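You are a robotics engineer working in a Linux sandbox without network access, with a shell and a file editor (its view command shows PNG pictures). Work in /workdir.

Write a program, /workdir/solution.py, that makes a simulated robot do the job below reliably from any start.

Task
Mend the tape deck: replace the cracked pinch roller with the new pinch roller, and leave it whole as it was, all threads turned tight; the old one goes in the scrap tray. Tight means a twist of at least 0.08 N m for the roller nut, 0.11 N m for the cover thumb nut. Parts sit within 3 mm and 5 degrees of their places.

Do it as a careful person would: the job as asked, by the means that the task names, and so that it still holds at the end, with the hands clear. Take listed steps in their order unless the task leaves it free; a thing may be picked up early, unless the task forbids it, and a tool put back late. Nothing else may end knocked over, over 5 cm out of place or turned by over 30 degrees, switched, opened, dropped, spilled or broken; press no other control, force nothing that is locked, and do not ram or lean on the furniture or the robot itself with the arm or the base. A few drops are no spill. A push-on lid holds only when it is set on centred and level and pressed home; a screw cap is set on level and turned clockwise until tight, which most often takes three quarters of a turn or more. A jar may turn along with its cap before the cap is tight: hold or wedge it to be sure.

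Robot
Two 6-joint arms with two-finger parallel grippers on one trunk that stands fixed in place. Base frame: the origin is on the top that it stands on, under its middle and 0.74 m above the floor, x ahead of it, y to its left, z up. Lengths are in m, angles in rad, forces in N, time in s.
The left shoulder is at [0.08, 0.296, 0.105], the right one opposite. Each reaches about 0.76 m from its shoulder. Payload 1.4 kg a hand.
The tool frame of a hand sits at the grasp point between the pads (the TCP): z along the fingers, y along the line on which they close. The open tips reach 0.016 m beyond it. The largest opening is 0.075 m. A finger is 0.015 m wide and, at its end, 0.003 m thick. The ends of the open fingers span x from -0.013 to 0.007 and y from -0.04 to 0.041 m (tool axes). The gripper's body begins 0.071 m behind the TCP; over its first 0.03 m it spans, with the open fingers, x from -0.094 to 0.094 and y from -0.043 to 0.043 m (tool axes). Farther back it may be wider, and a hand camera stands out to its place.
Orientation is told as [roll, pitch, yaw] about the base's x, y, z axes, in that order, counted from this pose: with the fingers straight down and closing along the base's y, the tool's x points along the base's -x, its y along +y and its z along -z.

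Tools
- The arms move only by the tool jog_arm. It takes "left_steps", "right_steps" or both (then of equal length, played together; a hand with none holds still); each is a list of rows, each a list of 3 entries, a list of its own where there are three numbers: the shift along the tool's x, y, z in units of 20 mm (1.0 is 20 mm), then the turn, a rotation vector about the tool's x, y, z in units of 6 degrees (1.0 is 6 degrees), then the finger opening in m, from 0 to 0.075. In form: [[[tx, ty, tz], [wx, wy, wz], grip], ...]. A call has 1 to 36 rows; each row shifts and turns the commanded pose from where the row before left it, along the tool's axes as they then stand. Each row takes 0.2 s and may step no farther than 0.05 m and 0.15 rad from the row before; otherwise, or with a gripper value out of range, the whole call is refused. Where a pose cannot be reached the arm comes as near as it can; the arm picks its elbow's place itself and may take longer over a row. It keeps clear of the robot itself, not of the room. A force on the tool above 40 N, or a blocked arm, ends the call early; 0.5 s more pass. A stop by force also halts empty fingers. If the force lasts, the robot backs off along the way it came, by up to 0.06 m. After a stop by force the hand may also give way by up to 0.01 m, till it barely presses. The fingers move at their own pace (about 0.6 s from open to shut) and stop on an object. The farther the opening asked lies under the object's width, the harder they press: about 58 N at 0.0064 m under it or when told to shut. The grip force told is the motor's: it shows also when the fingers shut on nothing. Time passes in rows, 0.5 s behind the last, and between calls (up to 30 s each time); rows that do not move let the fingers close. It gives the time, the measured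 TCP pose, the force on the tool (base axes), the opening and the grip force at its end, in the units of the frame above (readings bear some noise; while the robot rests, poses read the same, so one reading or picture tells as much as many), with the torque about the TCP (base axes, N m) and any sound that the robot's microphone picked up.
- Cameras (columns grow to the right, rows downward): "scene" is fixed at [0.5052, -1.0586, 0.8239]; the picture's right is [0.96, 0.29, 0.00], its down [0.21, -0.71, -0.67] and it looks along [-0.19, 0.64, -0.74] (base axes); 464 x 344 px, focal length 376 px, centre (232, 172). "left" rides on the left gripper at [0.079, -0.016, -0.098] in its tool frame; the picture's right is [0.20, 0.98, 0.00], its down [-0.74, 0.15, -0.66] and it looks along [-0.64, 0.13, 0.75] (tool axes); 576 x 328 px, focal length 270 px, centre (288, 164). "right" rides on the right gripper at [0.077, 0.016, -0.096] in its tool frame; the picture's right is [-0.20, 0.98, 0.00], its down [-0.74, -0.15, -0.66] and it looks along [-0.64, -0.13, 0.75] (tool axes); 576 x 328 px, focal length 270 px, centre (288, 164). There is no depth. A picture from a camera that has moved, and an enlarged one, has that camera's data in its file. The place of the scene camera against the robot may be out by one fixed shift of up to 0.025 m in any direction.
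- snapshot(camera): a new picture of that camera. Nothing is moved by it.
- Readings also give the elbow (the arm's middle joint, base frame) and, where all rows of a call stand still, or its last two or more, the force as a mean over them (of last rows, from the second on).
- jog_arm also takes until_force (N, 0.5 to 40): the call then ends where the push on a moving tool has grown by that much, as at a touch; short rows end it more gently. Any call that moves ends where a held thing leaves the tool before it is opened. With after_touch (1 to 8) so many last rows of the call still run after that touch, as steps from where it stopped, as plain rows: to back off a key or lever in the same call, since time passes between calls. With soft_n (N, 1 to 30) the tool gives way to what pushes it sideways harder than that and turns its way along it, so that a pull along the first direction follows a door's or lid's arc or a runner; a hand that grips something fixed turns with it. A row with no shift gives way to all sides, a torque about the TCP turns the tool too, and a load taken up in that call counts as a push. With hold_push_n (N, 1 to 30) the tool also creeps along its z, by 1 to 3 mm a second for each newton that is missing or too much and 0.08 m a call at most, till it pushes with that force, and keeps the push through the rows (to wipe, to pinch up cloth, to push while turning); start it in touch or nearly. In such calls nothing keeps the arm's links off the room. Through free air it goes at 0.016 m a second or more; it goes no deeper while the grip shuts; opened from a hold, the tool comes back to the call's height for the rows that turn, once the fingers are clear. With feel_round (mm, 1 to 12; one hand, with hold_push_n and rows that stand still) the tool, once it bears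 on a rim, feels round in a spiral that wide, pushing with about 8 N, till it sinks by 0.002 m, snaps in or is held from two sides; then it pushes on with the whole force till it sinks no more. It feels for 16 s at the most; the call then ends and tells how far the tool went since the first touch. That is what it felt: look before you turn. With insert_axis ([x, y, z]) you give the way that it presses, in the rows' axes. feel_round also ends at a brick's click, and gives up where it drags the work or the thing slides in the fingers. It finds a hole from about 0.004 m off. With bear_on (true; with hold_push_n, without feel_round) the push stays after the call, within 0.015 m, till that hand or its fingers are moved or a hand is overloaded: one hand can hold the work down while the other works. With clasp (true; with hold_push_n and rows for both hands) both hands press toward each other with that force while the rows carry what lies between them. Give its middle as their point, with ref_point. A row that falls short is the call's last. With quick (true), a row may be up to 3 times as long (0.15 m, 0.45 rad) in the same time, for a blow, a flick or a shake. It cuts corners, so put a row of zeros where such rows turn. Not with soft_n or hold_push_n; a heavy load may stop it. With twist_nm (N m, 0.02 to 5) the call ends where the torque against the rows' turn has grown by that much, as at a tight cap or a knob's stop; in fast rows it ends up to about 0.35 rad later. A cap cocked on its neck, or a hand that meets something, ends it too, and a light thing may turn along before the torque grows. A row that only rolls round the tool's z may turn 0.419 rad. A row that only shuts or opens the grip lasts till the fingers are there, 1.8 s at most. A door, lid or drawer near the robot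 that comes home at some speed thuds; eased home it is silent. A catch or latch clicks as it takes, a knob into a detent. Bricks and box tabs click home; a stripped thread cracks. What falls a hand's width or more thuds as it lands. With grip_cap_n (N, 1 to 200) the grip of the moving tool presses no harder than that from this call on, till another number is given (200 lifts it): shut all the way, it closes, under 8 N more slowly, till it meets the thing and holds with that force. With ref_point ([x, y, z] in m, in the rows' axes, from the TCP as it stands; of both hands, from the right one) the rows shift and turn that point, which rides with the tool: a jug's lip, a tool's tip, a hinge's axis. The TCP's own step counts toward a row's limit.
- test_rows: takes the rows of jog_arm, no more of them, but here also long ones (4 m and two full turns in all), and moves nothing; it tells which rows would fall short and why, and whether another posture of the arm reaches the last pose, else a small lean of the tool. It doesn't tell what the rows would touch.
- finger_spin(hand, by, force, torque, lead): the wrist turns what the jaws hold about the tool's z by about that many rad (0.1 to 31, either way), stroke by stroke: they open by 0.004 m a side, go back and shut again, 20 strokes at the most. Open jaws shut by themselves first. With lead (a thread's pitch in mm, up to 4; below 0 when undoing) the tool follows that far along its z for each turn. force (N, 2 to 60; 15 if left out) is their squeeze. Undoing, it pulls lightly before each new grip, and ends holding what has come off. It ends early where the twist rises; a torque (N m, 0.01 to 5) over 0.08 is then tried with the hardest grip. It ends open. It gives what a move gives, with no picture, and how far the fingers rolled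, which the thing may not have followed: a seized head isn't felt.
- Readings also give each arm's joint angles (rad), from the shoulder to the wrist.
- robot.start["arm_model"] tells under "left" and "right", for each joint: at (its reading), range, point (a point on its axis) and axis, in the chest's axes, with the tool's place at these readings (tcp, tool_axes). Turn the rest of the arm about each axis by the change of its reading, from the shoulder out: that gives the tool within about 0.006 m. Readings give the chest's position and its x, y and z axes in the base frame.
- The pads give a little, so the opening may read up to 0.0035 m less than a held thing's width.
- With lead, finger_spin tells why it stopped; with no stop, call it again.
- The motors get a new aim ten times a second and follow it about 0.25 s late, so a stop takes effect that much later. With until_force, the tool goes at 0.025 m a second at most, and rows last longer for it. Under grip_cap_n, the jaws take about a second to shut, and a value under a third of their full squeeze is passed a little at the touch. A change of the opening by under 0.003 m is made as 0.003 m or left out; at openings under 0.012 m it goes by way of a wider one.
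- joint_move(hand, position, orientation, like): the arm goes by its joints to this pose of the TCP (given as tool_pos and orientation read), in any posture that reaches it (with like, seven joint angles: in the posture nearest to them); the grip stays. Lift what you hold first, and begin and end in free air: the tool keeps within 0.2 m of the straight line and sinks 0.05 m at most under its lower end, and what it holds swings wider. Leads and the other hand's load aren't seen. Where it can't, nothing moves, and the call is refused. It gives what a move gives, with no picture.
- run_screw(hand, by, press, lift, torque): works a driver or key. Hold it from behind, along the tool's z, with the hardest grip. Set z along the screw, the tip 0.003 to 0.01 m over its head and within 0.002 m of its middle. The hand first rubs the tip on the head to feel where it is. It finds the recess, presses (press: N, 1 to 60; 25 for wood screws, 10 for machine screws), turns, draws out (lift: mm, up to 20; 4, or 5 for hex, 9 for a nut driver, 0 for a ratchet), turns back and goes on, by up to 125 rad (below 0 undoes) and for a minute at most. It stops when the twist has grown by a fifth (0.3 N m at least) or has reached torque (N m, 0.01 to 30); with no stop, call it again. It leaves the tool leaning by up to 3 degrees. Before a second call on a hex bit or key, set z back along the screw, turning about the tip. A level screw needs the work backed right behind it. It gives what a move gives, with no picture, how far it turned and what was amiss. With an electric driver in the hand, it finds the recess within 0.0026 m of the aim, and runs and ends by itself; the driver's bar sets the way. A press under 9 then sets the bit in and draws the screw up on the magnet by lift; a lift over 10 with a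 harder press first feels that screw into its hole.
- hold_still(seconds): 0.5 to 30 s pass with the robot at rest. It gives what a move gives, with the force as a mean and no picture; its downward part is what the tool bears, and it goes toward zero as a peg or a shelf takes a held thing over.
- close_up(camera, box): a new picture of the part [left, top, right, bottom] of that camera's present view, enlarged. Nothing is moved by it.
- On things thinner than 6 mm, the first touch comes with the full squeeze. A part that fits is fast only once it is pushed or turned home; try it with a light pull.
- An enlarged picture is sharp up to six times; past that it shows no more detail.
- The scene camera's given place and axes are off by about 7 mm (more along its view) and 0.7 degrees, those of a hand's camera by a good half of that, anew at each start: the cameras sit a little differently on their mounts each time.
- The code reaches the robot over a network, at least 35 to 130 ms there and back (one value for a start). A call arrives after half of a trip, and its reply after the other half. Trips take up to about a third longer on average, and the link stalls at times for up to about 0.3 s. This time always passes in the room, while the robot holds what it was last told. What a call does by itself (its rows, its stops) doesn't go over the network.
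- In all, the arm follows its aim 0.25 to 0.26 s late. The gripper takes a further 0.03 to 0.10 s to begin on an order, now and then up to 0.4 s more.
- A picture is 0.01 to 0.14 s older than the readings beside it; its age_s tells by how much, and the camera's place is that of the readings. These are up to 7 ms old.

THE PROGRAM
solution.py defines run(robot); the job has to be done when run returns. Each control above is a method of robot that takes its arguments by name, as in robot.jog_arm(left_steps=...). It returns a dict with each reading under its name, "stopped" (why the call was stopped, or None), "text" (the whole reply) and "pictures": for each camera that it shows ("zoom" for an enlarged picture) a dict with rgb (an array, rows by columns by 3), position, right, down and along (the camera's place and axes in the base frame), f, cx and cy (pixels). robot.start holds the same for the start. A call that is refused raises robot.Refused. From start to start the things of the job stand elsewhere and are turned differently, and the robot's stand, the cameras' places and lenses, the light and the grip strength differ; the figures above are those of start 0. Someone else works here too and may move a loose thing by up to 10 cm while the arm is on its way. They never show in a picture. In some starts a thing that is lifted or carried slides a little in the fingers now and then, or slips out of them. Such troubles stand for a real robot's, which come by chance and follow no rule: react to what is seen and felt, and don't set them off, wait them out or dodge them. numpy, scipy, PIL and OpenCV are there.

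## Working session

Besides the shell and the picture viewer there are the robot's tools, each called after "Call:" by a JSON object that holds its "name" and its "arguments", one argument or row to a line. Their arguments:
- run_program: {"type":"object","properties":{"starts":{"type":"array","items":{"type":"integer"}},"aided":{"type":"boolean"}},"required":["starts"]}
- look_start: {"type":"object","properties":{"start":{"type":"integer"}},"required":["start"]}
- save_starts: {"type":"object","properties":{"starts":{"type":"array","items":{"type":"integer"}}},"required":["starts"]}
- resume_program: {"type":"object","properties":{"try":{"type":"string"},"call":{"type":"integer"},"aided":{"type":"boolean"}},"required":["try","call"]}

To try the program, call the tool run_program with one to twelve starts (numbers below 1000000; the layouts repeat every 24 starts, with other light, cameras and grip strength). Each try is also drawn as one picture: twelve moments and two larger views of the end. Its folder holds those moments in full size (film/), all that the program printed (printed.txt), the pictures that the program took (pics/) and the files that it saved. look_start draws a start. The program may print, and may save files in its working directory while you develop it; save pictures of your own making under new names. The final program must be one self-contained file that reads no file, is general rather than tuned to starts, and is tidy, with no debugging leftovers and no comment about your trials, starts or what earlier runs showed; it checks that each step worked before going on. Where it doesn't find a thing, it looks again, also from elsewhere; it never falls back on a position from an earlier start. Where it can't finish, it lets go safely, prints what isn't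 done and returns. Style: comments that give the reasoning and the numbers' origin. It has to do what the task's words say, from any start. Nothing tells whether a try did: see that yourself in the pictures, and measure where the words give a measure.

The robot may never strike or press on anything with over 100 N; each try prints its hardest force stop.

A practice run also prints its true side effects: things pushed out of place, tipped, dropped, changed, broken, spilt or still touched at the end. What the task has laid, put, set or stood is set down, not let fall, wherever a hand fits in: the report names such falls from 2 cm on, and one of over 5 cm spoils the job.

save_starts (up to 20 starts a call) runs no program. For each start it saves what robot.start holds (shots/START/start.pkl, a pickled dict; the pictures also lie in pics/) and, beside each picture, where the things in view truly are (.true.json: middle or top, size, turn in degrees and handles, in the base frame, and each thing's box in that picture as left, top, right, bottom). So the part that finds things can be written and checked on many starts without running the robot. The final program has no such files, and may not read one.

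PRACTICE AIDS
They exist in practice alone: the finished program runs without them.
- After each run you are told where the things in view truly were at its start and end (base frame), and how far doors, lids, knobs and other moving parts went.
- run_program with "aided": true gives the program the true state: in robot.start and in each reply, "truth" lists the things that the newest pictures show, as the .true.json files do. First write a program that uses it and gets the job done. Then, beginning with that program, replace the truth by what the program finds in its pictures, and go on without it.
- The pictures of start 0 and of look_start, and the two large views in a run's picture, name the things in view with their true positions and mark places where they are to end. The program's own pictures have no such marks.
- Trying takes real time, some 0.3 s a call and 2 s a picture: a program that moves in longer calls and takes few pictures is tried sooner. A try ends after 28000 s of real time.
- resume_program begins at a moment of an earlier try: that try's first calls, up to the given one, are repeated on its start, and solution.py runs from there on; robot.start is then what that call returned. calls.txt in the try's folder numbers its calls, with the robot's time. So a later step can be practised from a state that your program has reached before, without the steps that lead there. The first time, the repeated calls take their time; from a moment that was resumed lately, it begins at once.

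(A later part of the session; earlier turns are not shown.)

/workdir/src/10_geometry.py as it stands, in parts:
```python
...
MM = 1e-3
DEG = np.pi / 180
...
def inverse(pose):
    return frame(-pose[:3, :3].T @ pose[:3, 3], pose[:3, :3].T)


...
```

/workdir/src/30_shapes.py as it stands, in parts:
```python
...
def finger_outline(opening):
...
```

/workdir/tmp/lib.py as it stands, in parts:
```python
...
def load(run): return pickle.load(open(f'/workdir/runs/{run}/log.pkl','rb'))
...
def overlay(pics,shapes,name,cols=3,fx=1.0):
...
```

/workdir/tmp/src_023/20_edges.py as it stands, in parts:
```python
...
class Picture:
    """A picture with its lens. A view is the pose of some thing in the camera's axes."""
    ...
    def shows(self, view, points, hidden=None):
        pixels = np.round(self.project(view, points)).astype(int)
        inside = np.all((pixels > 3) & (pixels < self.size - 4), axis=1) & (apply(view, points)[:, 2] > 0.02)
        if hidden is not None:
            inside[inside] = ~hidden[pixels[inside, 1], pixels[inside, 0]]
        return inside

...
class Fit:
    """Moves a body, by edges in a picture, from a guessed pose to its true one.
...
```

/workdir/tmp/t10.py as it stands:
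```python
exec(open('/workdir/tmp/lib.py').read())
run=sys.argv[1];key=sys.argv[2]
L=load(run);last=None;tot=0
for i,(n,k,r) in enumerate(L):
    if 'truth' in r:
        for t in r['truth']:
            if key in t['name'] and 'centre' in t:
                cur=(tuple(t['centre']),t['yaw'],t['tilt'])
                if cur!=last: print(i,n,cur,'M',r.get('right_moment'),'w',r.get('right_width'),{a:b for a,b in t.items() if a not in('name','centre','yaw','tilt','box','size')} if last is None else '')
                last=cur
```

```bash
cd /workdir && echo 58; grep -vE "^ |^<|^$|pulse|look|back err" runs/025_start58/trace.txt | sed -n '/===== 12/,$p' | sed -E "s/, \('cover thu', \[0.38.*//; s/: the torque grew.*//" | cut -c1-170 | head -70
```

```text
58
[476 872s] ===== 12 screw on the left thumb nut
[480 872s] chose room 10 lean 0 roll 30
[484 880s]   search left thumb nut 0.90 [-65.5  63.2  81.5]
[485 880s]   fit left thumb nut 0.85 66/78 [-65.5  63.2  68.5] d [-0.1 -0.   0. ] [-0. -0.  0.]
[488 884s] at left thumb nut err [-0.  -0.4  0.7] yaw 78.0 tilt [ 0.1 -0.2] F -0.7 -0.2 -0.7 M -0.03 0.0 -0.02 w 36.7 0.0
[491 885s]   fit left thumb nut 0.97 58/78 [-65.5  63.2  68.5] d [-0.   0.1 -0. ] [-0.  0. -0.]
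[491 885s] holds p [-65.6  63.   87.3] yaw 78.0 tilt [ 0.1 -0.2] F 0.5 -0.1 0.1 M -0.02 -0.01 -0.01 w 21.2 21.5 held [-0.2  0.  18.8]
[496 891s]   fit left thumb nut 0.97 58/78 [-0.2  0.1 18.8] d [-0.  0.  0.] [-0.  0. -0.]
[499 893s]   fit left thumb nut 0.95 57/78 [-0.3  0.1 18.8] d [-0. -0.  0.] [ 0.  0. -0.]
[499 893s]   lined [0.1 0.  0.5] [ 0.1 -0.2 -0.1]
[500 895s] sunk p [-69.4   0.6 137.4] yaw 66.8 tilt [-1.3  1.6] F -0.3 1.2 -0.1 M 0.0 0.0 0.01 w 21.2 21.3 [-0.2  0.  -4.4]
[501 897s] slid p [-69.9   0.2 134.3] yaw 66.9 tilt [ 0.2 -0.6] F 0.9 -0.2 2.8 M 0.09 0.0 -0.03 w 21.2 21.6 [0.2 0.2 2.7]
[504 898s]   fit left thumb nut 0.79 62/78 [-69.8   0.3 115.2] d [-0.1 -0.1  0.4] [-0.  0. -0.]
[508 912s] turned 0.70 err [ 0.3  0.7 -0.7] yaw -92.3 tilt [0.2 0.4] F -1.1 -1.1 0.6 M 0.03 -0.04 0.05 w 22.0 16.8
[515 921s]   fit left thumb nut 0.81 63/78 [-69.7   0.5 115.1] d [-0.   0.1  0.5] [-0. -0.  0.]
[515 921s] [('cover thu', [0.249, -0.331, 0.121], 94.0, 0)
[517 931s] turned 1.40 err [ 0.1  0.8 -0.1] yaw -92.3 tilt [0.8 0.7] F -0.2 -1.0 1.4 M 0.06 -0.02 -0.01 w 22.0 17.6
[522 938s]   fit left thumb nut 0.74 58/78 [-69.7   0.5 114.8] d [0.  0.1 0.2] [-0. -0. -0.]
[522 938s] [('cover thu', [0.249, -0.331, 0.12], -158.0, 0)
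[524 946s] turned 2.10 err [ 0.   0.9 -0.8] yaw -92.5 tilt [0.2 0.4] F -0.2 -0.4 -0.1 M 0.04 0.02 0.03 w 22.0 17.6
[528 952s]   fit left thumb nut 0.74 58/78 [-69.7   0.5 114.2] d [ 0.   0.1 -0.1] [-0. -0.  0.]
[528 952s] [('cover thu', [0.249, -0.331, 0.12], -49.0, 0)
[530 959s] turned 2.80 err [0.  1.9 0.1] yaw -92.7 tilt [0.4 0.5] F -1.0 0.3 0.2 M 0.07 0.06 -0.01 w 22.3 15.1
[535 966s]   fit left thumb nut 0.73 57/78 [-69.8   0.5 113.8] d [-0.1  0.1  0.2] [-0. -0. -0.]
[535 966s] [('cover thu', [0.249, -0.331, 0.119], 58.0, 0)
[537 973s] turned 3.50 err [ 0.3  1.6 -0.7] yaw -92.6 tilt [0.7 0.5] F 0.5 -0.5 1.1 M 0.05 -0.02 0.0 w 22.0 17.0
[541 979s]   fit left thumb nut 0.79 62/78 [-69.9   0.4 113.3] d [-0.2  0.   0.1] [-0. -0. -0.]
[541 979s] [('cover thu', [0.249, -0.331, 0.118], 166.0, 0)
[543 987s] turned 4.20 err [ 0.1  1.8 -0.3] yaw -93.1 tilt [0.6 0.9] F -0.2 -0.4 0.9 M 0.01 0.05 0.02 w 22.3 14.7
[547 993s]   fit left thumb nut 0.76 59/78 [-69.8   0.4 112.8] d [-0.1  0.  -0. ] [-0. -0. -0.]
[547 993s] [('cover thu', [0.249, -0.331, 0.118], -85.0, 0)
[549 1000s] turned 4.90 err [-0.5  1.6 -0.5] yaw -92.7 tilt [0.5 0.4] F 0.3 -0.1 1.1 M -0.01 0.0 0.01 w 22.0 17.0
[553 1006s]   fit left thumb nut 0.72 56/78 [-69.8   0.4 112.4] d [-0.1 -0.   0.1] [-0. -0. -0.]
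[553 1006s] [('cover thu', [0.249, -0.331, 0.117], 23.0, 0)
[555 1013s] turned 5.60 err [-0.   2.  -1.5] yaw -92.6 tilt [0.3 0.5] F -1.0 0.0 1.3 M -0.06 -0.06 -0.03 w 22.3 15.4
[560 1020s]   fit left thumb nut 0.87 68/78 [-69.8   0.3 111.7] d [-0.1 -0.1 -0.1] [-0. -0.  0.]
[560 1020s] [('cover thu', [0.249, -0.331, 0.117], 131.0, 0)
[562 1026s]    !! jog_arm {'stopped': 'stopped in row 14 (right hand)
[562 1026s] turned 6.09 err [ 0.3  0.2 -0.5] yaw -15.4 tilt [-1.2  0.3] F -0.2 -1.4 2.3 M -0.01 0.01 -0.17 w 21.6 16.9
[567 1034s]   fit left thumb nut 0.73 57/78 [-69.8   0.4 111.5] d [-0.1 -0.   0.1] [-0. -0.  0.]
[567 1034s] [('cover thu', [0.249, -0.331, 0.116], -24.0, 0)
[569 1037s]    !! jog_arm {'stopped': 'stopped in row 3 (right hand)
[569 1037s] turned 6.10 err [-0.6 -0.2 -1. ] yaw 155.4 tilt [-0.3  0.7] F 1.4 -0.7 -0.7 M -0.02 -0.11 -0.08 w 22.0 25.8
[575 1045s]   fit left thumb nut 0.78 61/78 [-69.8   0.4 111.3] d [-0.1  0.  -0.1] [-0. -0. -0.]
[575 1045s] [('cover thu', [0.249, -0.331, 0.116], -24.0, 0)
[577 1048s]    !! jog_arm {'stopped': 'stopped in row 3 (right hand)
[577 1048s] turned 6.12 err [-1.1  0.4 -0.4] yaw 154.9 tilt [-0.4 -0.3] F 0.3 0.0 0.1 M -0.05 -0.06 -0.15 w 21.2 34.2
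[582 1055s]   fit left thumb nut 0.74 58/78 [-69.8   0.4 111.4] d [-0.1 -0.   0. ] [-0. -0.  0.]
[582 1055s] [('cover thu', [0.249, -0.331, 0.116], -30.0, 0)
[584 1058s]    !! jog_arm {'stopped': 'stopped in row 3 (right hand)
[584 1058s] turned 6.13 err [ 1.4 -1.1 -0.8] yaw 154.5 tilt [-0.4 -0.1] F 0.0 1.2 0.4 M 0.01 -0.1 -0.2 w 21.2 35.0
[590 1066s]   fit left thumb nut 0.85 66/78 [-69.8   0.4 111.3] d [-0.1  0.  -0. ] [-0. -0. -0.]
[590 1066s] [('cover thu', [0.249, -0.331, 0.116], -32.0, 0)
[592 1070s]    !! jog_arm {'stopped': 'stopped in row 4 (right hand)
[592 1070s] turned 6.15 err [ 0.7 -0.8 -0.4] yaw 152.8 tilt [-0.3 -0.4] F 0.4 1.2 -0.4 M 0.0 -0.03 -0.18 w 21.2 35.2
[598 1078s]   fit left thumb nut 0.82 64/78 [-69.7   0.4 111.4] d [ 0.  -0.   0.1] [ 0. -0.  0.]
[598 1078s] [('cover thu', [0.249, -0.331, 0.116], -34.0, 0)
[601 1082s]   search left thumb nut 0.81 [-71.7  -0.6 124.4]
[602 1082s]   fit left thumb nut 0.90 70/78 [-70.3   0.  111.4] d [1.4 0.6 0. ] [0. 0. 0.]
[604 1085s] at left thumb nut err [ 0.  -0.   0.6] yaw 36.5 tilt [-0.3 -0.1] F -0.2 0.6 -0.2 M -0.01 0.0 0.01 w 37.4 0.0
[606 1090s] turned 2.08 err [-0.6  0.3  0.5] yaw 159.4 tilt [0.1 0.1] F 0.7 -0.1 1.2 M -0.12 0.09 0.02 w 21.2 21.8
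[610 1103s] turned 2.79 err [ 0.6 -0.  -1.9] yaw 160.0 tilt [-0.4  0.1] F 1.2 0.5 0.4 M -0.11 0.01 0.02 w 21.2 20.7
[614 1116s] turned 3.49 err [ 0.7  0.2 -1.5] yaw 159.8 tilt [-0.5 -0.3] F -0.1 -0.9 0.6 M -0.03 -0.03 -0.04 w 21.2 20.9
[618 1128s] turned 4.19 err [ 0.7 -0.1 -1.7] yaw 160.0 tilt [-0.4 -0.2] F 0.2 0.6 0.1 M -0.05 0.09 0.02 w 21.2 21.1
[622 1141s] turned 4.89 err [ 0.  -0.1 -1.6] yaw 159.7 tilt [-0.5  0.2] F 0.7 0.0 0.0 M -0.02 0.07 0.01 w 21.2 21.1
[626 1154s] turned 5.59 err [ 0.5 -0.5 -1.2] yaw 159.9 tilt [-0.1 -0.3] F 0.2 0.9 0.4 M -0.05 0.15 0.03 w 21.2 21.8
[630 1163s] pull 0.4 err [ 0.1 -0.4  0.4] yaw -92.6 tilt [ 0.2 -1.1] F 3.4 0.3 -5.5 M 0.08 0.18 0.03 w 21.2 21.1
[632 1170s] turned 6.29 err [ 0.1 -0.1 -1.1] yaw 160.2 tilt [-0.3 -0.1] F 0.8 1.0 0.5 M -0.1 0.13 -0.03 w 21.2 21.3
[636 1179s] pull 0.4 err [-0.1 -0.1  0.4] yaw -92.4 tilt [ 0.2 -1. ] F 3.1 1.2 -5.0 M 0.04 0.14 0.02 w 21.2 21.0
[638 1186s] turned 6.99 err [-0.1  0.1 -1.2] yaw 160.2 tilt [-0.5  0. ] F 0.6 -0.2 0.2 M -0.06 0.14 -0.03 w 21.2 20.9
```

```bash
cd /workdir && grep -E "turned|pull|!!|LOST|MISS|gauge|Fail" runs/025_start58/trace.txt | sed -n '/^\[63[6-9]/,$p' | sed -E "s/: the torque grew.*//" | cut -c1-130 | head -50;  python3 tmp/t10.py 025_start58 thumb | grep "0.249, -0.33" | awk '!s[$3$4$5$6]++' | awk '$1>600' | cut -c1-60 | tr '\n' ';' | sed 's/jog_arm ((0.249, -0.331,//g' | cut -c1-2500
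```

```text
[636 1179s] pull 0.4 err [-0.1 -0.1  0.4] yaw -92.4 tilt [ 0.2 -1. ] F 3.1 1.2 -5.0 M 0.04 0.14 0.02 w 21.2 21.0
[638 1186s] turned 6.99 err [-0.1  0.1 -1.2] yaw 160.2 tilt [-0.5  0. ] F 0.6 -0.2 0.2 M -0.06 0.14 -0.03 w 21.2 20.9
[642 1195s] pull 0.4 err [ 0.1 -0.2  0.4] yaw -92.4 tilt [ 0.3 -1.1] F 1.3 -0.2 -4.6 M 0.1 0.13 0.0 w 21.2 21.7
[644 1202s] turned 7.70 err [ 0.4 -0.3 -0.5] yaw 160.6 tilt [-0.2 -0.2] F -0.1 0.0 0.4 M -0.04 0.04 -0.02 w 21.2 22.3
[649 1212s] pull 0.3 err [ 0.5 -0.5  0.3] yaw -92.4 tilt [ 0.5 -1.4] F 1.6 -0.2 -4.2 M 0.05 0.09 -0.04 w 21.2 21.2
[651 1219s] turned 8.40 err [-0.6 -0.   0.7] yaw 160.2 tilt [-0.4 -0.2] F -0.3 0.6 0.6 M 0.01 0.0 0.0 w 21.2 21.1
[655 1228s] pull 5.8 err [-0.7 -0.1  5.8] yaw -92.3 tilt [ 0.9 -2.1] F 0.7 -0.3 -0.1 M -0.02 -0.01 -0.01 w 21.2 21.9
[680 1261s] turned 0.70 err [ 0.5  1.5 -0.9] yaw -92.3 tilt [0.5 0. ] F -0.1 -0.7 0.7 M 0.03 0.05 0.03 w 22.0 17.0
[686 1277s] turned 1.40 err [ 0.   0.1 -1.8] yaw -92.1 tilt [ 0.6 -0.3] F -0.6 0.0 -0.2 M 0.02 -0.02 0.01 w 22.0 16.6
[692 1290s] turned 2.10 err [ 0.   0.8 -1.1] yaw -92.5 tilt [0.4 0.3] F -0.7 -0.2 1.1 M -0.06 -0.03 0.0 w 22.0 17.2
[698 1303s] turned 2.80 err [ 0.1  1.3 -1.4] yaw -92.6 tilt [0.6 0.1] F -1.8 -0.7 0.0 M 0.06 0.06 -0.01 w 22.0 17.3
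[704 1316s] turned 3.50 err [ 0.   0.9 -1.5] yaw -92.6 tilt [0.4 0.3] F -0.3 -1.2 0.5 M -0.02 0.06 0.03 w 22.0 16.2
[711 1330s] turned 4.20 err [-0.  -0.  -0.1] yaw -92.5 tilt [0.1 1.2] F -0.8 0.5 0.5 M 0.0 -0.04 0.01 w 22.0 17.5
[717 1344s] turned 4.90 err [ 0.1  1.6 -0.9] yaw -92.8 tilt [0.4 0.2] F -0.5 -0.7 1.9 M 0.03 0.0 0.01 w 22.0 17.3
[723 1357s] turned 5.60 err [ 0.1  1.  -1.3] yaw -92.4 tilt [0.2 0. ] F -1.0 -0.9 1.3 M -0.05 0.0 0.0 w 21.6 16.2
[729 1368s]    !! jog_arm {'stopped': 'stopped in row 13 (right hand)
[729 1368s] turned 6.01 err [-2.1  0.2 -2.3] yaw 14.0 tilt [-0.6 -0.2] F -0.1 -0.4 1.0 M 0.06 0.08 -0.13 w 21.6 17.8
[737 1381s]    !! jog_arm {'stopped': 'stopped in row 3 (right hand)
[737 1381s] turned 6.02 err [-0.1 -0.4 -0.1] yaw 155.9 tilt [-0.5 -0.1] F 0.7 0.6 0.1 M 0.03 -0.15 -0.24 w 21.2 29.8
[744 1391s]    !! jog_arm {'stopped': 'stopped in row 3 (right hand)
[744 1391s] turned 6.03 err [-0.2 -0.4 -0.3] yaw 154.6 tilt [-0.6  0. ] F 0.4 -0.1 0.3 M 0.0 -0.08 -0.22 w 21.2 35.0
[751 1404s]    !! jog_arm {'stopped': 'stopped in row 8 (right hand)
[751 1404s] turned 6.18 err [-1.3 -0.3 -2.3] yaw 108.7 tilt [-0.7 -0.6] F -0.2 1.1 1.6 M -0.09 -0.07 -0.2 w 21.2 33.1
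[759 1415s]    !! jog_arm {'stopped': 'stopped in row 4 (right hand)
[759 1415s] turned 6.22 err [-2.3  0.9  0.6] yaw 143.1 tilt [ 0.4 -0.6] F 0.2 1.4 1.0 M 0.03 0.04 -0.19 w 21.2 35.0
[773 1436s] turned 2.07 err [ 0.2 -0.   0.2] yaw 158.1 tilt [-0.1 -0.4] F -0.8 -0.3 1.2 M 0.08 -0.08 -0.14 w 22.0 25.5
[777 1448s] turned 2.76 err [ 0.4 -0.4 -0.6] yaw 158.7 tilt [-0.  -0.1] F 0.3 0.6 -0.1 M 0.0 0.01 -0.09 w 22.0 22.7
[781 1461s] turned 3.46 err [ 0.1 -0.2 -0.6] yaw 158.7 tilt [0.  0.2] F -0.3 -0.8 0.0 M 0.01 0.03 -0.06 w 22.0 21.0
[785 1474s] turned 4.16 err [-0.5  0.2 -1.7] yaw 158.4 tilt [0.2 0.1] F -0.3 -0.2 0.2 M 0.05 -0.04 -0.09 w 21.6 24.3
[789 1486s] turned 4.85 err [-0.9 -0.4 -1.8] yaw 158.3 tilt [0.1 0.1] F -0.1 0.7 0.3 M 0.03 -0.09 -0.16 w 21.6 21.0
[794 1496s]    !! jog_arm {'stopped': 'stopped in row 4 (right hand)
[794 1496s] turned 4.94 err [ 1.7 -1.1 -0.4] yaw -60.9 tilt [ 0.7 -0.7] F 1.3 -0.9 0.0 M 0.03 0.0 0.01 w 21.6 23.2
[800 1508s]    !! jog_arm {'stopped': 'stopped in row 5 (right hand)
[800 1508s] turned 5.03 err [ 1.7 -1.2 -0.9] yaw -60.3 tilt [ 0.3 -0.4] F 0.2 -0.7 0.0 M -0.02 -0.02 0.05 w 21.6 23.4
[805 1519s]    !! jog_arm {'stopped': 'stopped in row 5 (right hand)
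[805 1519s] turned 5.14 err [ 1.4 -0.7 -1. ] yaw -54.9 tilt [ 0.6 -0.4] F 1.4 -0.8 0.2 M 0.0 0.0 0.13 w 22.0 26.1
[810 1535s]    !! jog_arm {'stopped': 'stopped in row 15 (right hand): the held thing left the tool; the commanded pose is now the
[810 1535s] turned 5.69 err [-5.7 15.6 -1.6] yaw 106.5 tilt [3.6 3.6] F -0.3 0.3 0.4 M 0.06 0.0 0.01 w 0.0 46.2
[815 1546s] pull 0.4 err [-0.3  0.7  0.4] yaw -92.3 tilt [ 0.4 -1.4] F 2.4 -0.6 -5.4 M 0.05 -0.05 -0.02 w 22.0 21.4
[817 1555s] turned 6.39 err [-0.  -0.2 -0.7] yaw 159.2 tilt [0.  0.6] F -1.1 0.4 0.1 M 0.04 -0.12 -0.07 w 21.6 23.9
[821 1565s] pull 0.5 err [-0.1 -0.1  0.5] yaw -92.5 tilt [ 0.3 -1.4] F 2.2 -1.0 -4.8 M 0.12 0.04 -0.06 w 21.6 21.7
[823 1574s]    !! jog_arm {'stopped': 'stopped in row 20 (right hand): the held thing left the tool; the commanded pose is now the
[823 1574s] turned 7.09 err [-15.5   5.9  -1.9] yaw 160.7 tilt [1.4 4.8] F -0.2 0.1 0.0 M -0.01 0.0 -0.01 w 0.0 45.6
[828 1586s] pull 0.6 err [-0.1 -0.3  0.6] yaw -92.8 tilt [ 0.6 -1.6] F 2.3 -0.2 -5.9 M 0.02 0.01 0.03 w 21.6 20.8
[830 1595s] turned 7.79 err [ 0.2 -0.1 -0.5] yaw 158.8 tilt [-0.6  0.2] F 1.2 0.8 0.8 M -0.01 0.06 -0.04 w 21.2 22.5
[834 1604s] pull 0.4 err [-0.2  0.1  0.4] yaw -92.5 tilt [ 0.6 -1. ] F 2.7 -0.4 -5.6 M 0.02 0.05 -0.01 w 21.6 20.3
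[836 1612s]    !! jog_arm {'stopped': 'stopped in row 16 (right hand): the held thing left the tool; the commanded pose is now the
[836 1612s] turned 8.39 err [-8.2 14.3 -2.5] yaw 122.8 tilt [2.7 3.6] F -0.2 -0.2 -0.8 M -0.03 -0.01 0.04 w 0.0 18.4
[841 1624s] pull 0.5 err [-0.4 -0.1  0.5] yaw -92.7 tilt [ 0.6 -2. ] F 2.4 -1.2 -4.6 M 0.05 0.08 -0.01 w 21.2 21.3
[843 1634s] turned 9.09 err [-2.4  0.8  0.9] yaw 159.4 tilt [-0.8  0.3] F -0.2 0.3 0.6 M -0.01 -0.04 -0.02 w 21.2 23.1
606  0.117), 4.0, 0) M [-0.12, 0.09,;610  0.117), -103.0, 0) M [-0.11, 0.;611  0.117), -104.0, 0) M [-0.01, 0.;614  0.118), 149.0, 0) M [-0.03, -0.;618  0.118), 42.0, 0) M [-0.05, 0.09;622  0.119), -65.0, 0) M [-0.02, 0.0;626  0.119), -173.0, 0) M [-0.05, 0.;632  0.12), 79.0, 0) M [-0.1, 0.13, ;638  0.12), -29.0, 0) M [-0.06, 0.14;642  0.12), -30.0, 0) M [0.1, 0.13, ;644  0.121), -136.0, 0) M [-0.04, 0.;648  0.121), -137.0, 0) M [0.01, 0.0;654  0.121), 114.0, 0) M [-0.03, 0.0;656  0.133), 114.0, 0) M [0.02, 0.0,;657 jog_arm ((0.249, -0.332, 0.142), 114.0, 1) M [-0.04, -0.;658 jog_arm ((0.249, -0.333, 0.144), -87.0, 0) M [0.0, 0.0, ;672 jog_arm ((0.249, -0.332, 0.125), -87.0, 3) M [0.04, 0.0,;673  0.121), -87.0, 0) M [0.01, 0.04;674  0.121), -88.0, 0) M [0.01, 0.01;680  0.121), 19.0, 0) M [0.03, 0.05,;686  0.12), 126.0, 0) M [0.02, -0.02;692  0.12), -127.0, 0) M [-0.06, -0.;698  0.119), -19.0, 0) M [0.06, 0.06;704  0.118), 89.0, 0) M [-0.02, 0.06;711  0.118), -165.0, 0) M [0.0, -0.0;717  0.117), -58.0, 0) M [0.03, 0.0,;722  0.117), -59.0, 0) M [-0.02, 0.0;723  0.117), 47.0, 0) M [-0.05, 0.0,;729  0.116), -102.0, 0) M [0.06, 0.0;730  0.116), -100.0, 0) M [-0.03, 0.;737  0.116), -103.0, 0) M [0.03, -0.;744  0.116), -105.0, 0) M [0.0, -0.0;751  0.116), -152.0, 0) M [-0.09, -0;773  0.116), -151.0, 0) M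 [0.08, -0.;777  0.116), -150.0, 0) M [0.0, 0.01;781  0.116), -149.0, 0) M [0.01, 0.0;785  0.116), -148.0, 0) M [0.05, -0.;789  0.116), -147.0, 0) M [0.03, -0.;804  0.116), -146.0, 0) M [0.0, 0.0,;810  0.116), -145.0, 0) M [0.06, 0.0;817  0.116), -143.0, 0) M [0.04, -0.;823  0.116), -142.0, 0) M [-0.01, 0.;830  0.116), -140.0, 0) M [-0.01, 0.;836  0.116), -139.0, 0) M [-0.03, -0;843  0.116), -138.0, 0) M [-0.01, -0;849  0.116), -136.0, 0) M [0.01, -0.;855  0.116), -134.0, 0) M [0.03, 0.1;861  0.116), -133.0, 0) M [-0.03, -0;867  0.116), -132.0, 0) M [0.07, -0.;873  0.116), -131.0, 0) M [0.03, -0.;874  0.116), -130.0, 0) M [-0.01, -0;879  0.116), -129.0, 0) M [0.07, -0.;886  0.116), -128.0, 0) M [0.01, -0.;892  0.116), -127.0, 0) M [0.02, 0.0;901  0.116), -126.0, 0) M [-0.01, 0.;909  0.116), -125.0, 0) M [-0.02, -0;
```

```bash
cd /workdir && grep -h "fingers" runs/02[35]_start*/trace.txt | awk '{print $4}' | sort | tr '\n' ' '; cat > tmp/t16.py <<'EOF'
exec(open('/workdir/tmp/lib.py').read())
L=load('025_start55')
ims=[]
for i in (4,5):
    n,k,r=L[i];p=Picture(list(r['pictures'].values())[0]);P,tv,op=r['state']
    print(n,k)
    s=finger_outline(op)
    if i==4:
        fit=Fit(p,np.eye(4),tv,lambda view:s[p.shows(view,s[:,:3])],[6*MM]*3+[.25*DEG]*3,(16,10,6,4,2));pose=fit.pose
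    else:
        fit=Fit(p,np.eye(4),pose,lambda view:s[p.shows(view,s[:,:3])],[6*MM]*3+[.25*DEG]*3,(5,3,2))
    print(fit.share,fit.count,inverse(fit.pose)[:3,3]*1e3,inverse(tv)[:3,3]*1e3)
    ims.append((fit.pose,p,tv,op))
overlay(ims,[s],'tmp/v.png',cols=2,fx=1.3)
EOF
python3 tmp/t16.py; sed -n '/^class Fit/,/^class TopView/p' src/20_edges.py
```

```text
0.63 0.63 0.67 0.76 0.84 0.87 0.87 0.92 0.93 0.94 0.94 0.95 0.95 0.96 0.98 0.99 1.00 1.00 1.00 1.00 1.00 1.00 1.00 1.00 self.carried self.carried self.carried self.carried snapshot {'camera': 'right'}
0.7704918032786885 94 [ 75.38  12.98 -88.69] [ 78.12  16.4  -97.54]
close_up {'camera': 'right', 'box': [176, 92, 397, 218]}
0.6296296296296297 51 [ 75.3   13.12 -88.56] [ 78.12  16.4  -97.54]
class Fit:
    """Moves a body, by edges in a picture, from a guessed pose to its true one.

    world is the view of the frame in which the pose counts; outline(view) gives the body's
    visible samples; spread is how far the guess may be out (x, y, z and three turns).
    """

    def __init__(self, picture, world, guess, outline, spread, reaches, least_contrast=10):
        self.pose, self.share, self.count = guess, 0.0, 0
        prior = np.diag(1 / np.asarray(spread, float) ** 2)
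        self.information = np.zeros((6, 6))
        for reach in reaches:
            samples = outline(world @ self.pose)
            if len(samples) < 6:
                self.share, self.count = 0.0, 0
                return
            pixels, normals = picture.normals(world @ self.pose, samples)
            offsets, contrast = picture.edges(pixels, normals, samples[:, 9], reach)
            found = contrast > least_contrast
            goals, normals, points = (pixels + offsets[:, None] * normals)[found], normals[found], samples[found, :3]
            scale = max(reach / 5, 0.3)
            for _ in range(5):
                seen = apply(world @ self.pose, points)
                misses = np.sum((goals - picture.project(world @ self.pose, points)) * normals, axis=1)
                pull = np.c_[normals, -np.sum(normals * seen[:, :2], axis=1) / seen[:, 2]]
                pull = (pull * picture.focal / seen[:, 2:]) @ world[:3, :3]
                jacobian = np.c_[pull, np.cross(points @ self.pose[:3, :3].T, pull)]
                # Cauchy weights; neighbouring samples err alike, so each counts for a quarter.
                weighted = jacobian.T / (4 * (scale ** 2 + misses ** 2))
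                self.information = weighted @ jacobian
                step = np.linalg.solve(self.information + prior,
                                       weighted @ misses - prior @ difference(self.pose, guess))
                self.pose = nudged(self.pose, step)
            self.count = int(np.sum(np.abs(misses) < 2.5 * scale))
            self.share = self.count / len(samples)


class TopView:
```

View /workdir/tmp/v.png

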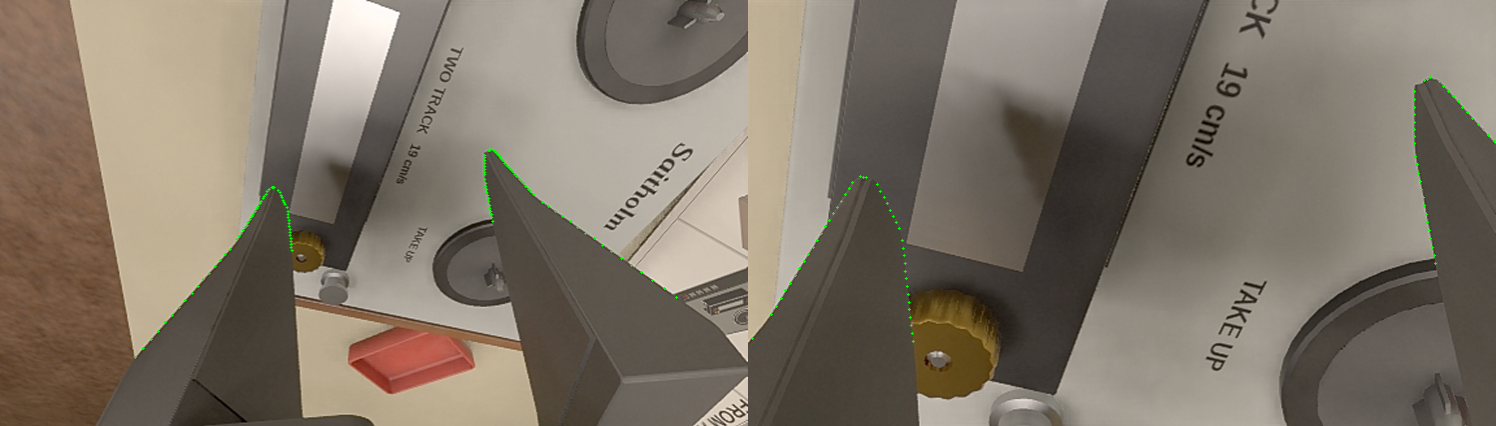

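```bash
cd /workdir && cat > tmp/t17.py <<'EOF'
exec(open('/workdir/tmp/lib.py').read())
np.set_printoptions(precision=2)
for run in ['024_start20','025_start33','025_start49','025_start26','025_start52','025_start30','025_start24','025_start58','025_start44','025_start60','023_start3','023_start5','023_start14','023_start15']:
    L=load(run);rows=[(r['right_joint angles'][1],i,r) for i,(n,k,r) in enumerate(L) if n=='jog_arm']
    sel=[x for x in rows if any('leant' in a for a in x[2])][:3] if run[:3]=='024' or run.endswith('33') else []
    for q2,i,r in sel+[max(rows,key=lambda x:x[0])]:
        print(run,i,np.array(r['right_joint angles'])[[0,1,3,4]],'elbow',r['right_elbow'],'tcp',(r['state'][0][:3,3]*1e3).round(0),[a[-22:] for a in r if 'leant' in a])
EOF
python3 tmp/t17.py; python3 - <<'EOF'
import json,glob,numpy as np
for s in range(24):
    fs=glob.glob(f'/workdir/shots/{s}/pics/*scene.true.json')
    if not fs: continue
    T=json.load(open(fs[0]));T=T if isinstance(T,list) else T.get('things',T)
    for t in T:
        if t['name']=='deck scrap':
            p=np.array(t.get('top') or t.get('centre'))[:2]-[0.06,-0.296];print(s,'r %.0f dir %.0f'%(np.hypot(*p)*1e3,np.degrees(np.arctan2(p[1],p[0]))+45),end=' | ')
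EOF
```

```text
024_start20 30 [-0.35  1.21  0.34  1.43] elbow [0.3101, -0.3919, 0.1991] tcp [257.  75.  22.] ['n something, up to 6 N']
024_start20 31 [-0.35  1.26  0.25  1.49] elbow [0.3149, -0.393, 0.1851] tcp [263.  78.  23.] ['n something, up to 5 N']
024_start20 34 [-0.35  1.25  0.26  1.48] elbow [0.314, -0.394, 0.187] tcp [259.  78.  29.] ['n something, up to 6 N']
024_start20 20 [-0.45  1.29  0.24  1.5 ] elbow [0.306, -0.4191, 0.1792] tcp [259.  74.  24.] []
025_start33 291 [-0.2   1.2   0.35  1.46] elbow [0.3209, -0.3531, 0.201] tcp [218. 136. 162.] ['something, up to 111 N']
025_start33 292 [-0.2   1.25  0.28  1.53] elbow [0.3249, -0.3541, 0.1879] tcp [228. 142.  22.] [' something, up to 15 N']
025_start33 292 [-0.2   1.25  0.28  1.53] elbow [0.3249, -0.3541, 0.1879] tcp [228. 142.  22.] [' something, up to 15 N']
025_start49 296 [-0.63  1.03  0.71  1.45] elbow [0.2579, -0.445, 0.2421] tcp [259.  -0.  72.] []
025_start26 289 [-0.58  1.07  0.6   1.43] elbow [0.271, -0.438, 0.231] tcp [290. -15.  72.] []
025_start52 296 [-0.46  1.14  0.49  1.42] elbow [0.2919, -0.4158, 0.216] tcp [271. 106.  24.] []
025_start30 307 [-0.58  1.07  0.63  1.45] elbow [0.271, -0.437, 0.2318] tcp [277.  22.  74.] []
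025_start24 283 [-0.64  1.03  0.67  1.4 ] elbow [0.2569, -0.448, 0.2401] tcp [285. -82.  26.] []
025_start58 286 [-0.4   1.18  0.41  1.37] elbow [0.3031, -0.4042, 0.2058] tcp [316.  62.  30.] []
025_start44 297 [-0.5   1.22  0.29  1.22] elbow [0.2949, -0.4271, 0.1969] tcp [355. 106. 162.] []
025_start60 297 [-0.4   1.14  0.32  1.4 ] elbow [0.299, -0.402, 0.2158] tcp [293. 133. 148.] []
023_start3 252 [-0.47  1.16  0.45  1.35] elbow [0.2929, -0.419, 0.211] tcp [294. 106.  25.] []
023_start5 274 [-0.46  1.19  0.43  1.3 ] elbow [0.298, -0.4169, 0.203] tcp [309. 117.  72.] []
023_start14 257 [-0.43  1.11  0.55  1.46] elbow [0.292, -0.4078, 0.2231] tcp [279.  31.  72.] []
023_start15 262 [-0.56  1.16  0.45  1.43] elbow [0.282, -0.4379, 0.212] tcp [319. -25.  61.] []
0 r 514 dir 3 | 1 r 511 dir 13 | 2 r 527 dir 9 | 3 r 572 dir 22 | 4 r 547 dir 24 | 5 r 596 dir 24 | 6 r 523 dir 15 | 7 r 603 dir 27 | 8 r 527 dir 5 | 9 r 606 dir 15 | 10 r 575 dir 17 | 12 r 581 dir 25 | 13 r 530 dir 4 | 14 r 534 dir 15 | 15 r 553 dir 8 | 17 r 598 dir 16 | 18 r 606 dir 21 | 19 r 531 dir 16 | 20 r 632 dir 20 | 21 r 570 dir 22 | 22 r 573 dir 21 | 23 r 558 dir 18 | 
```

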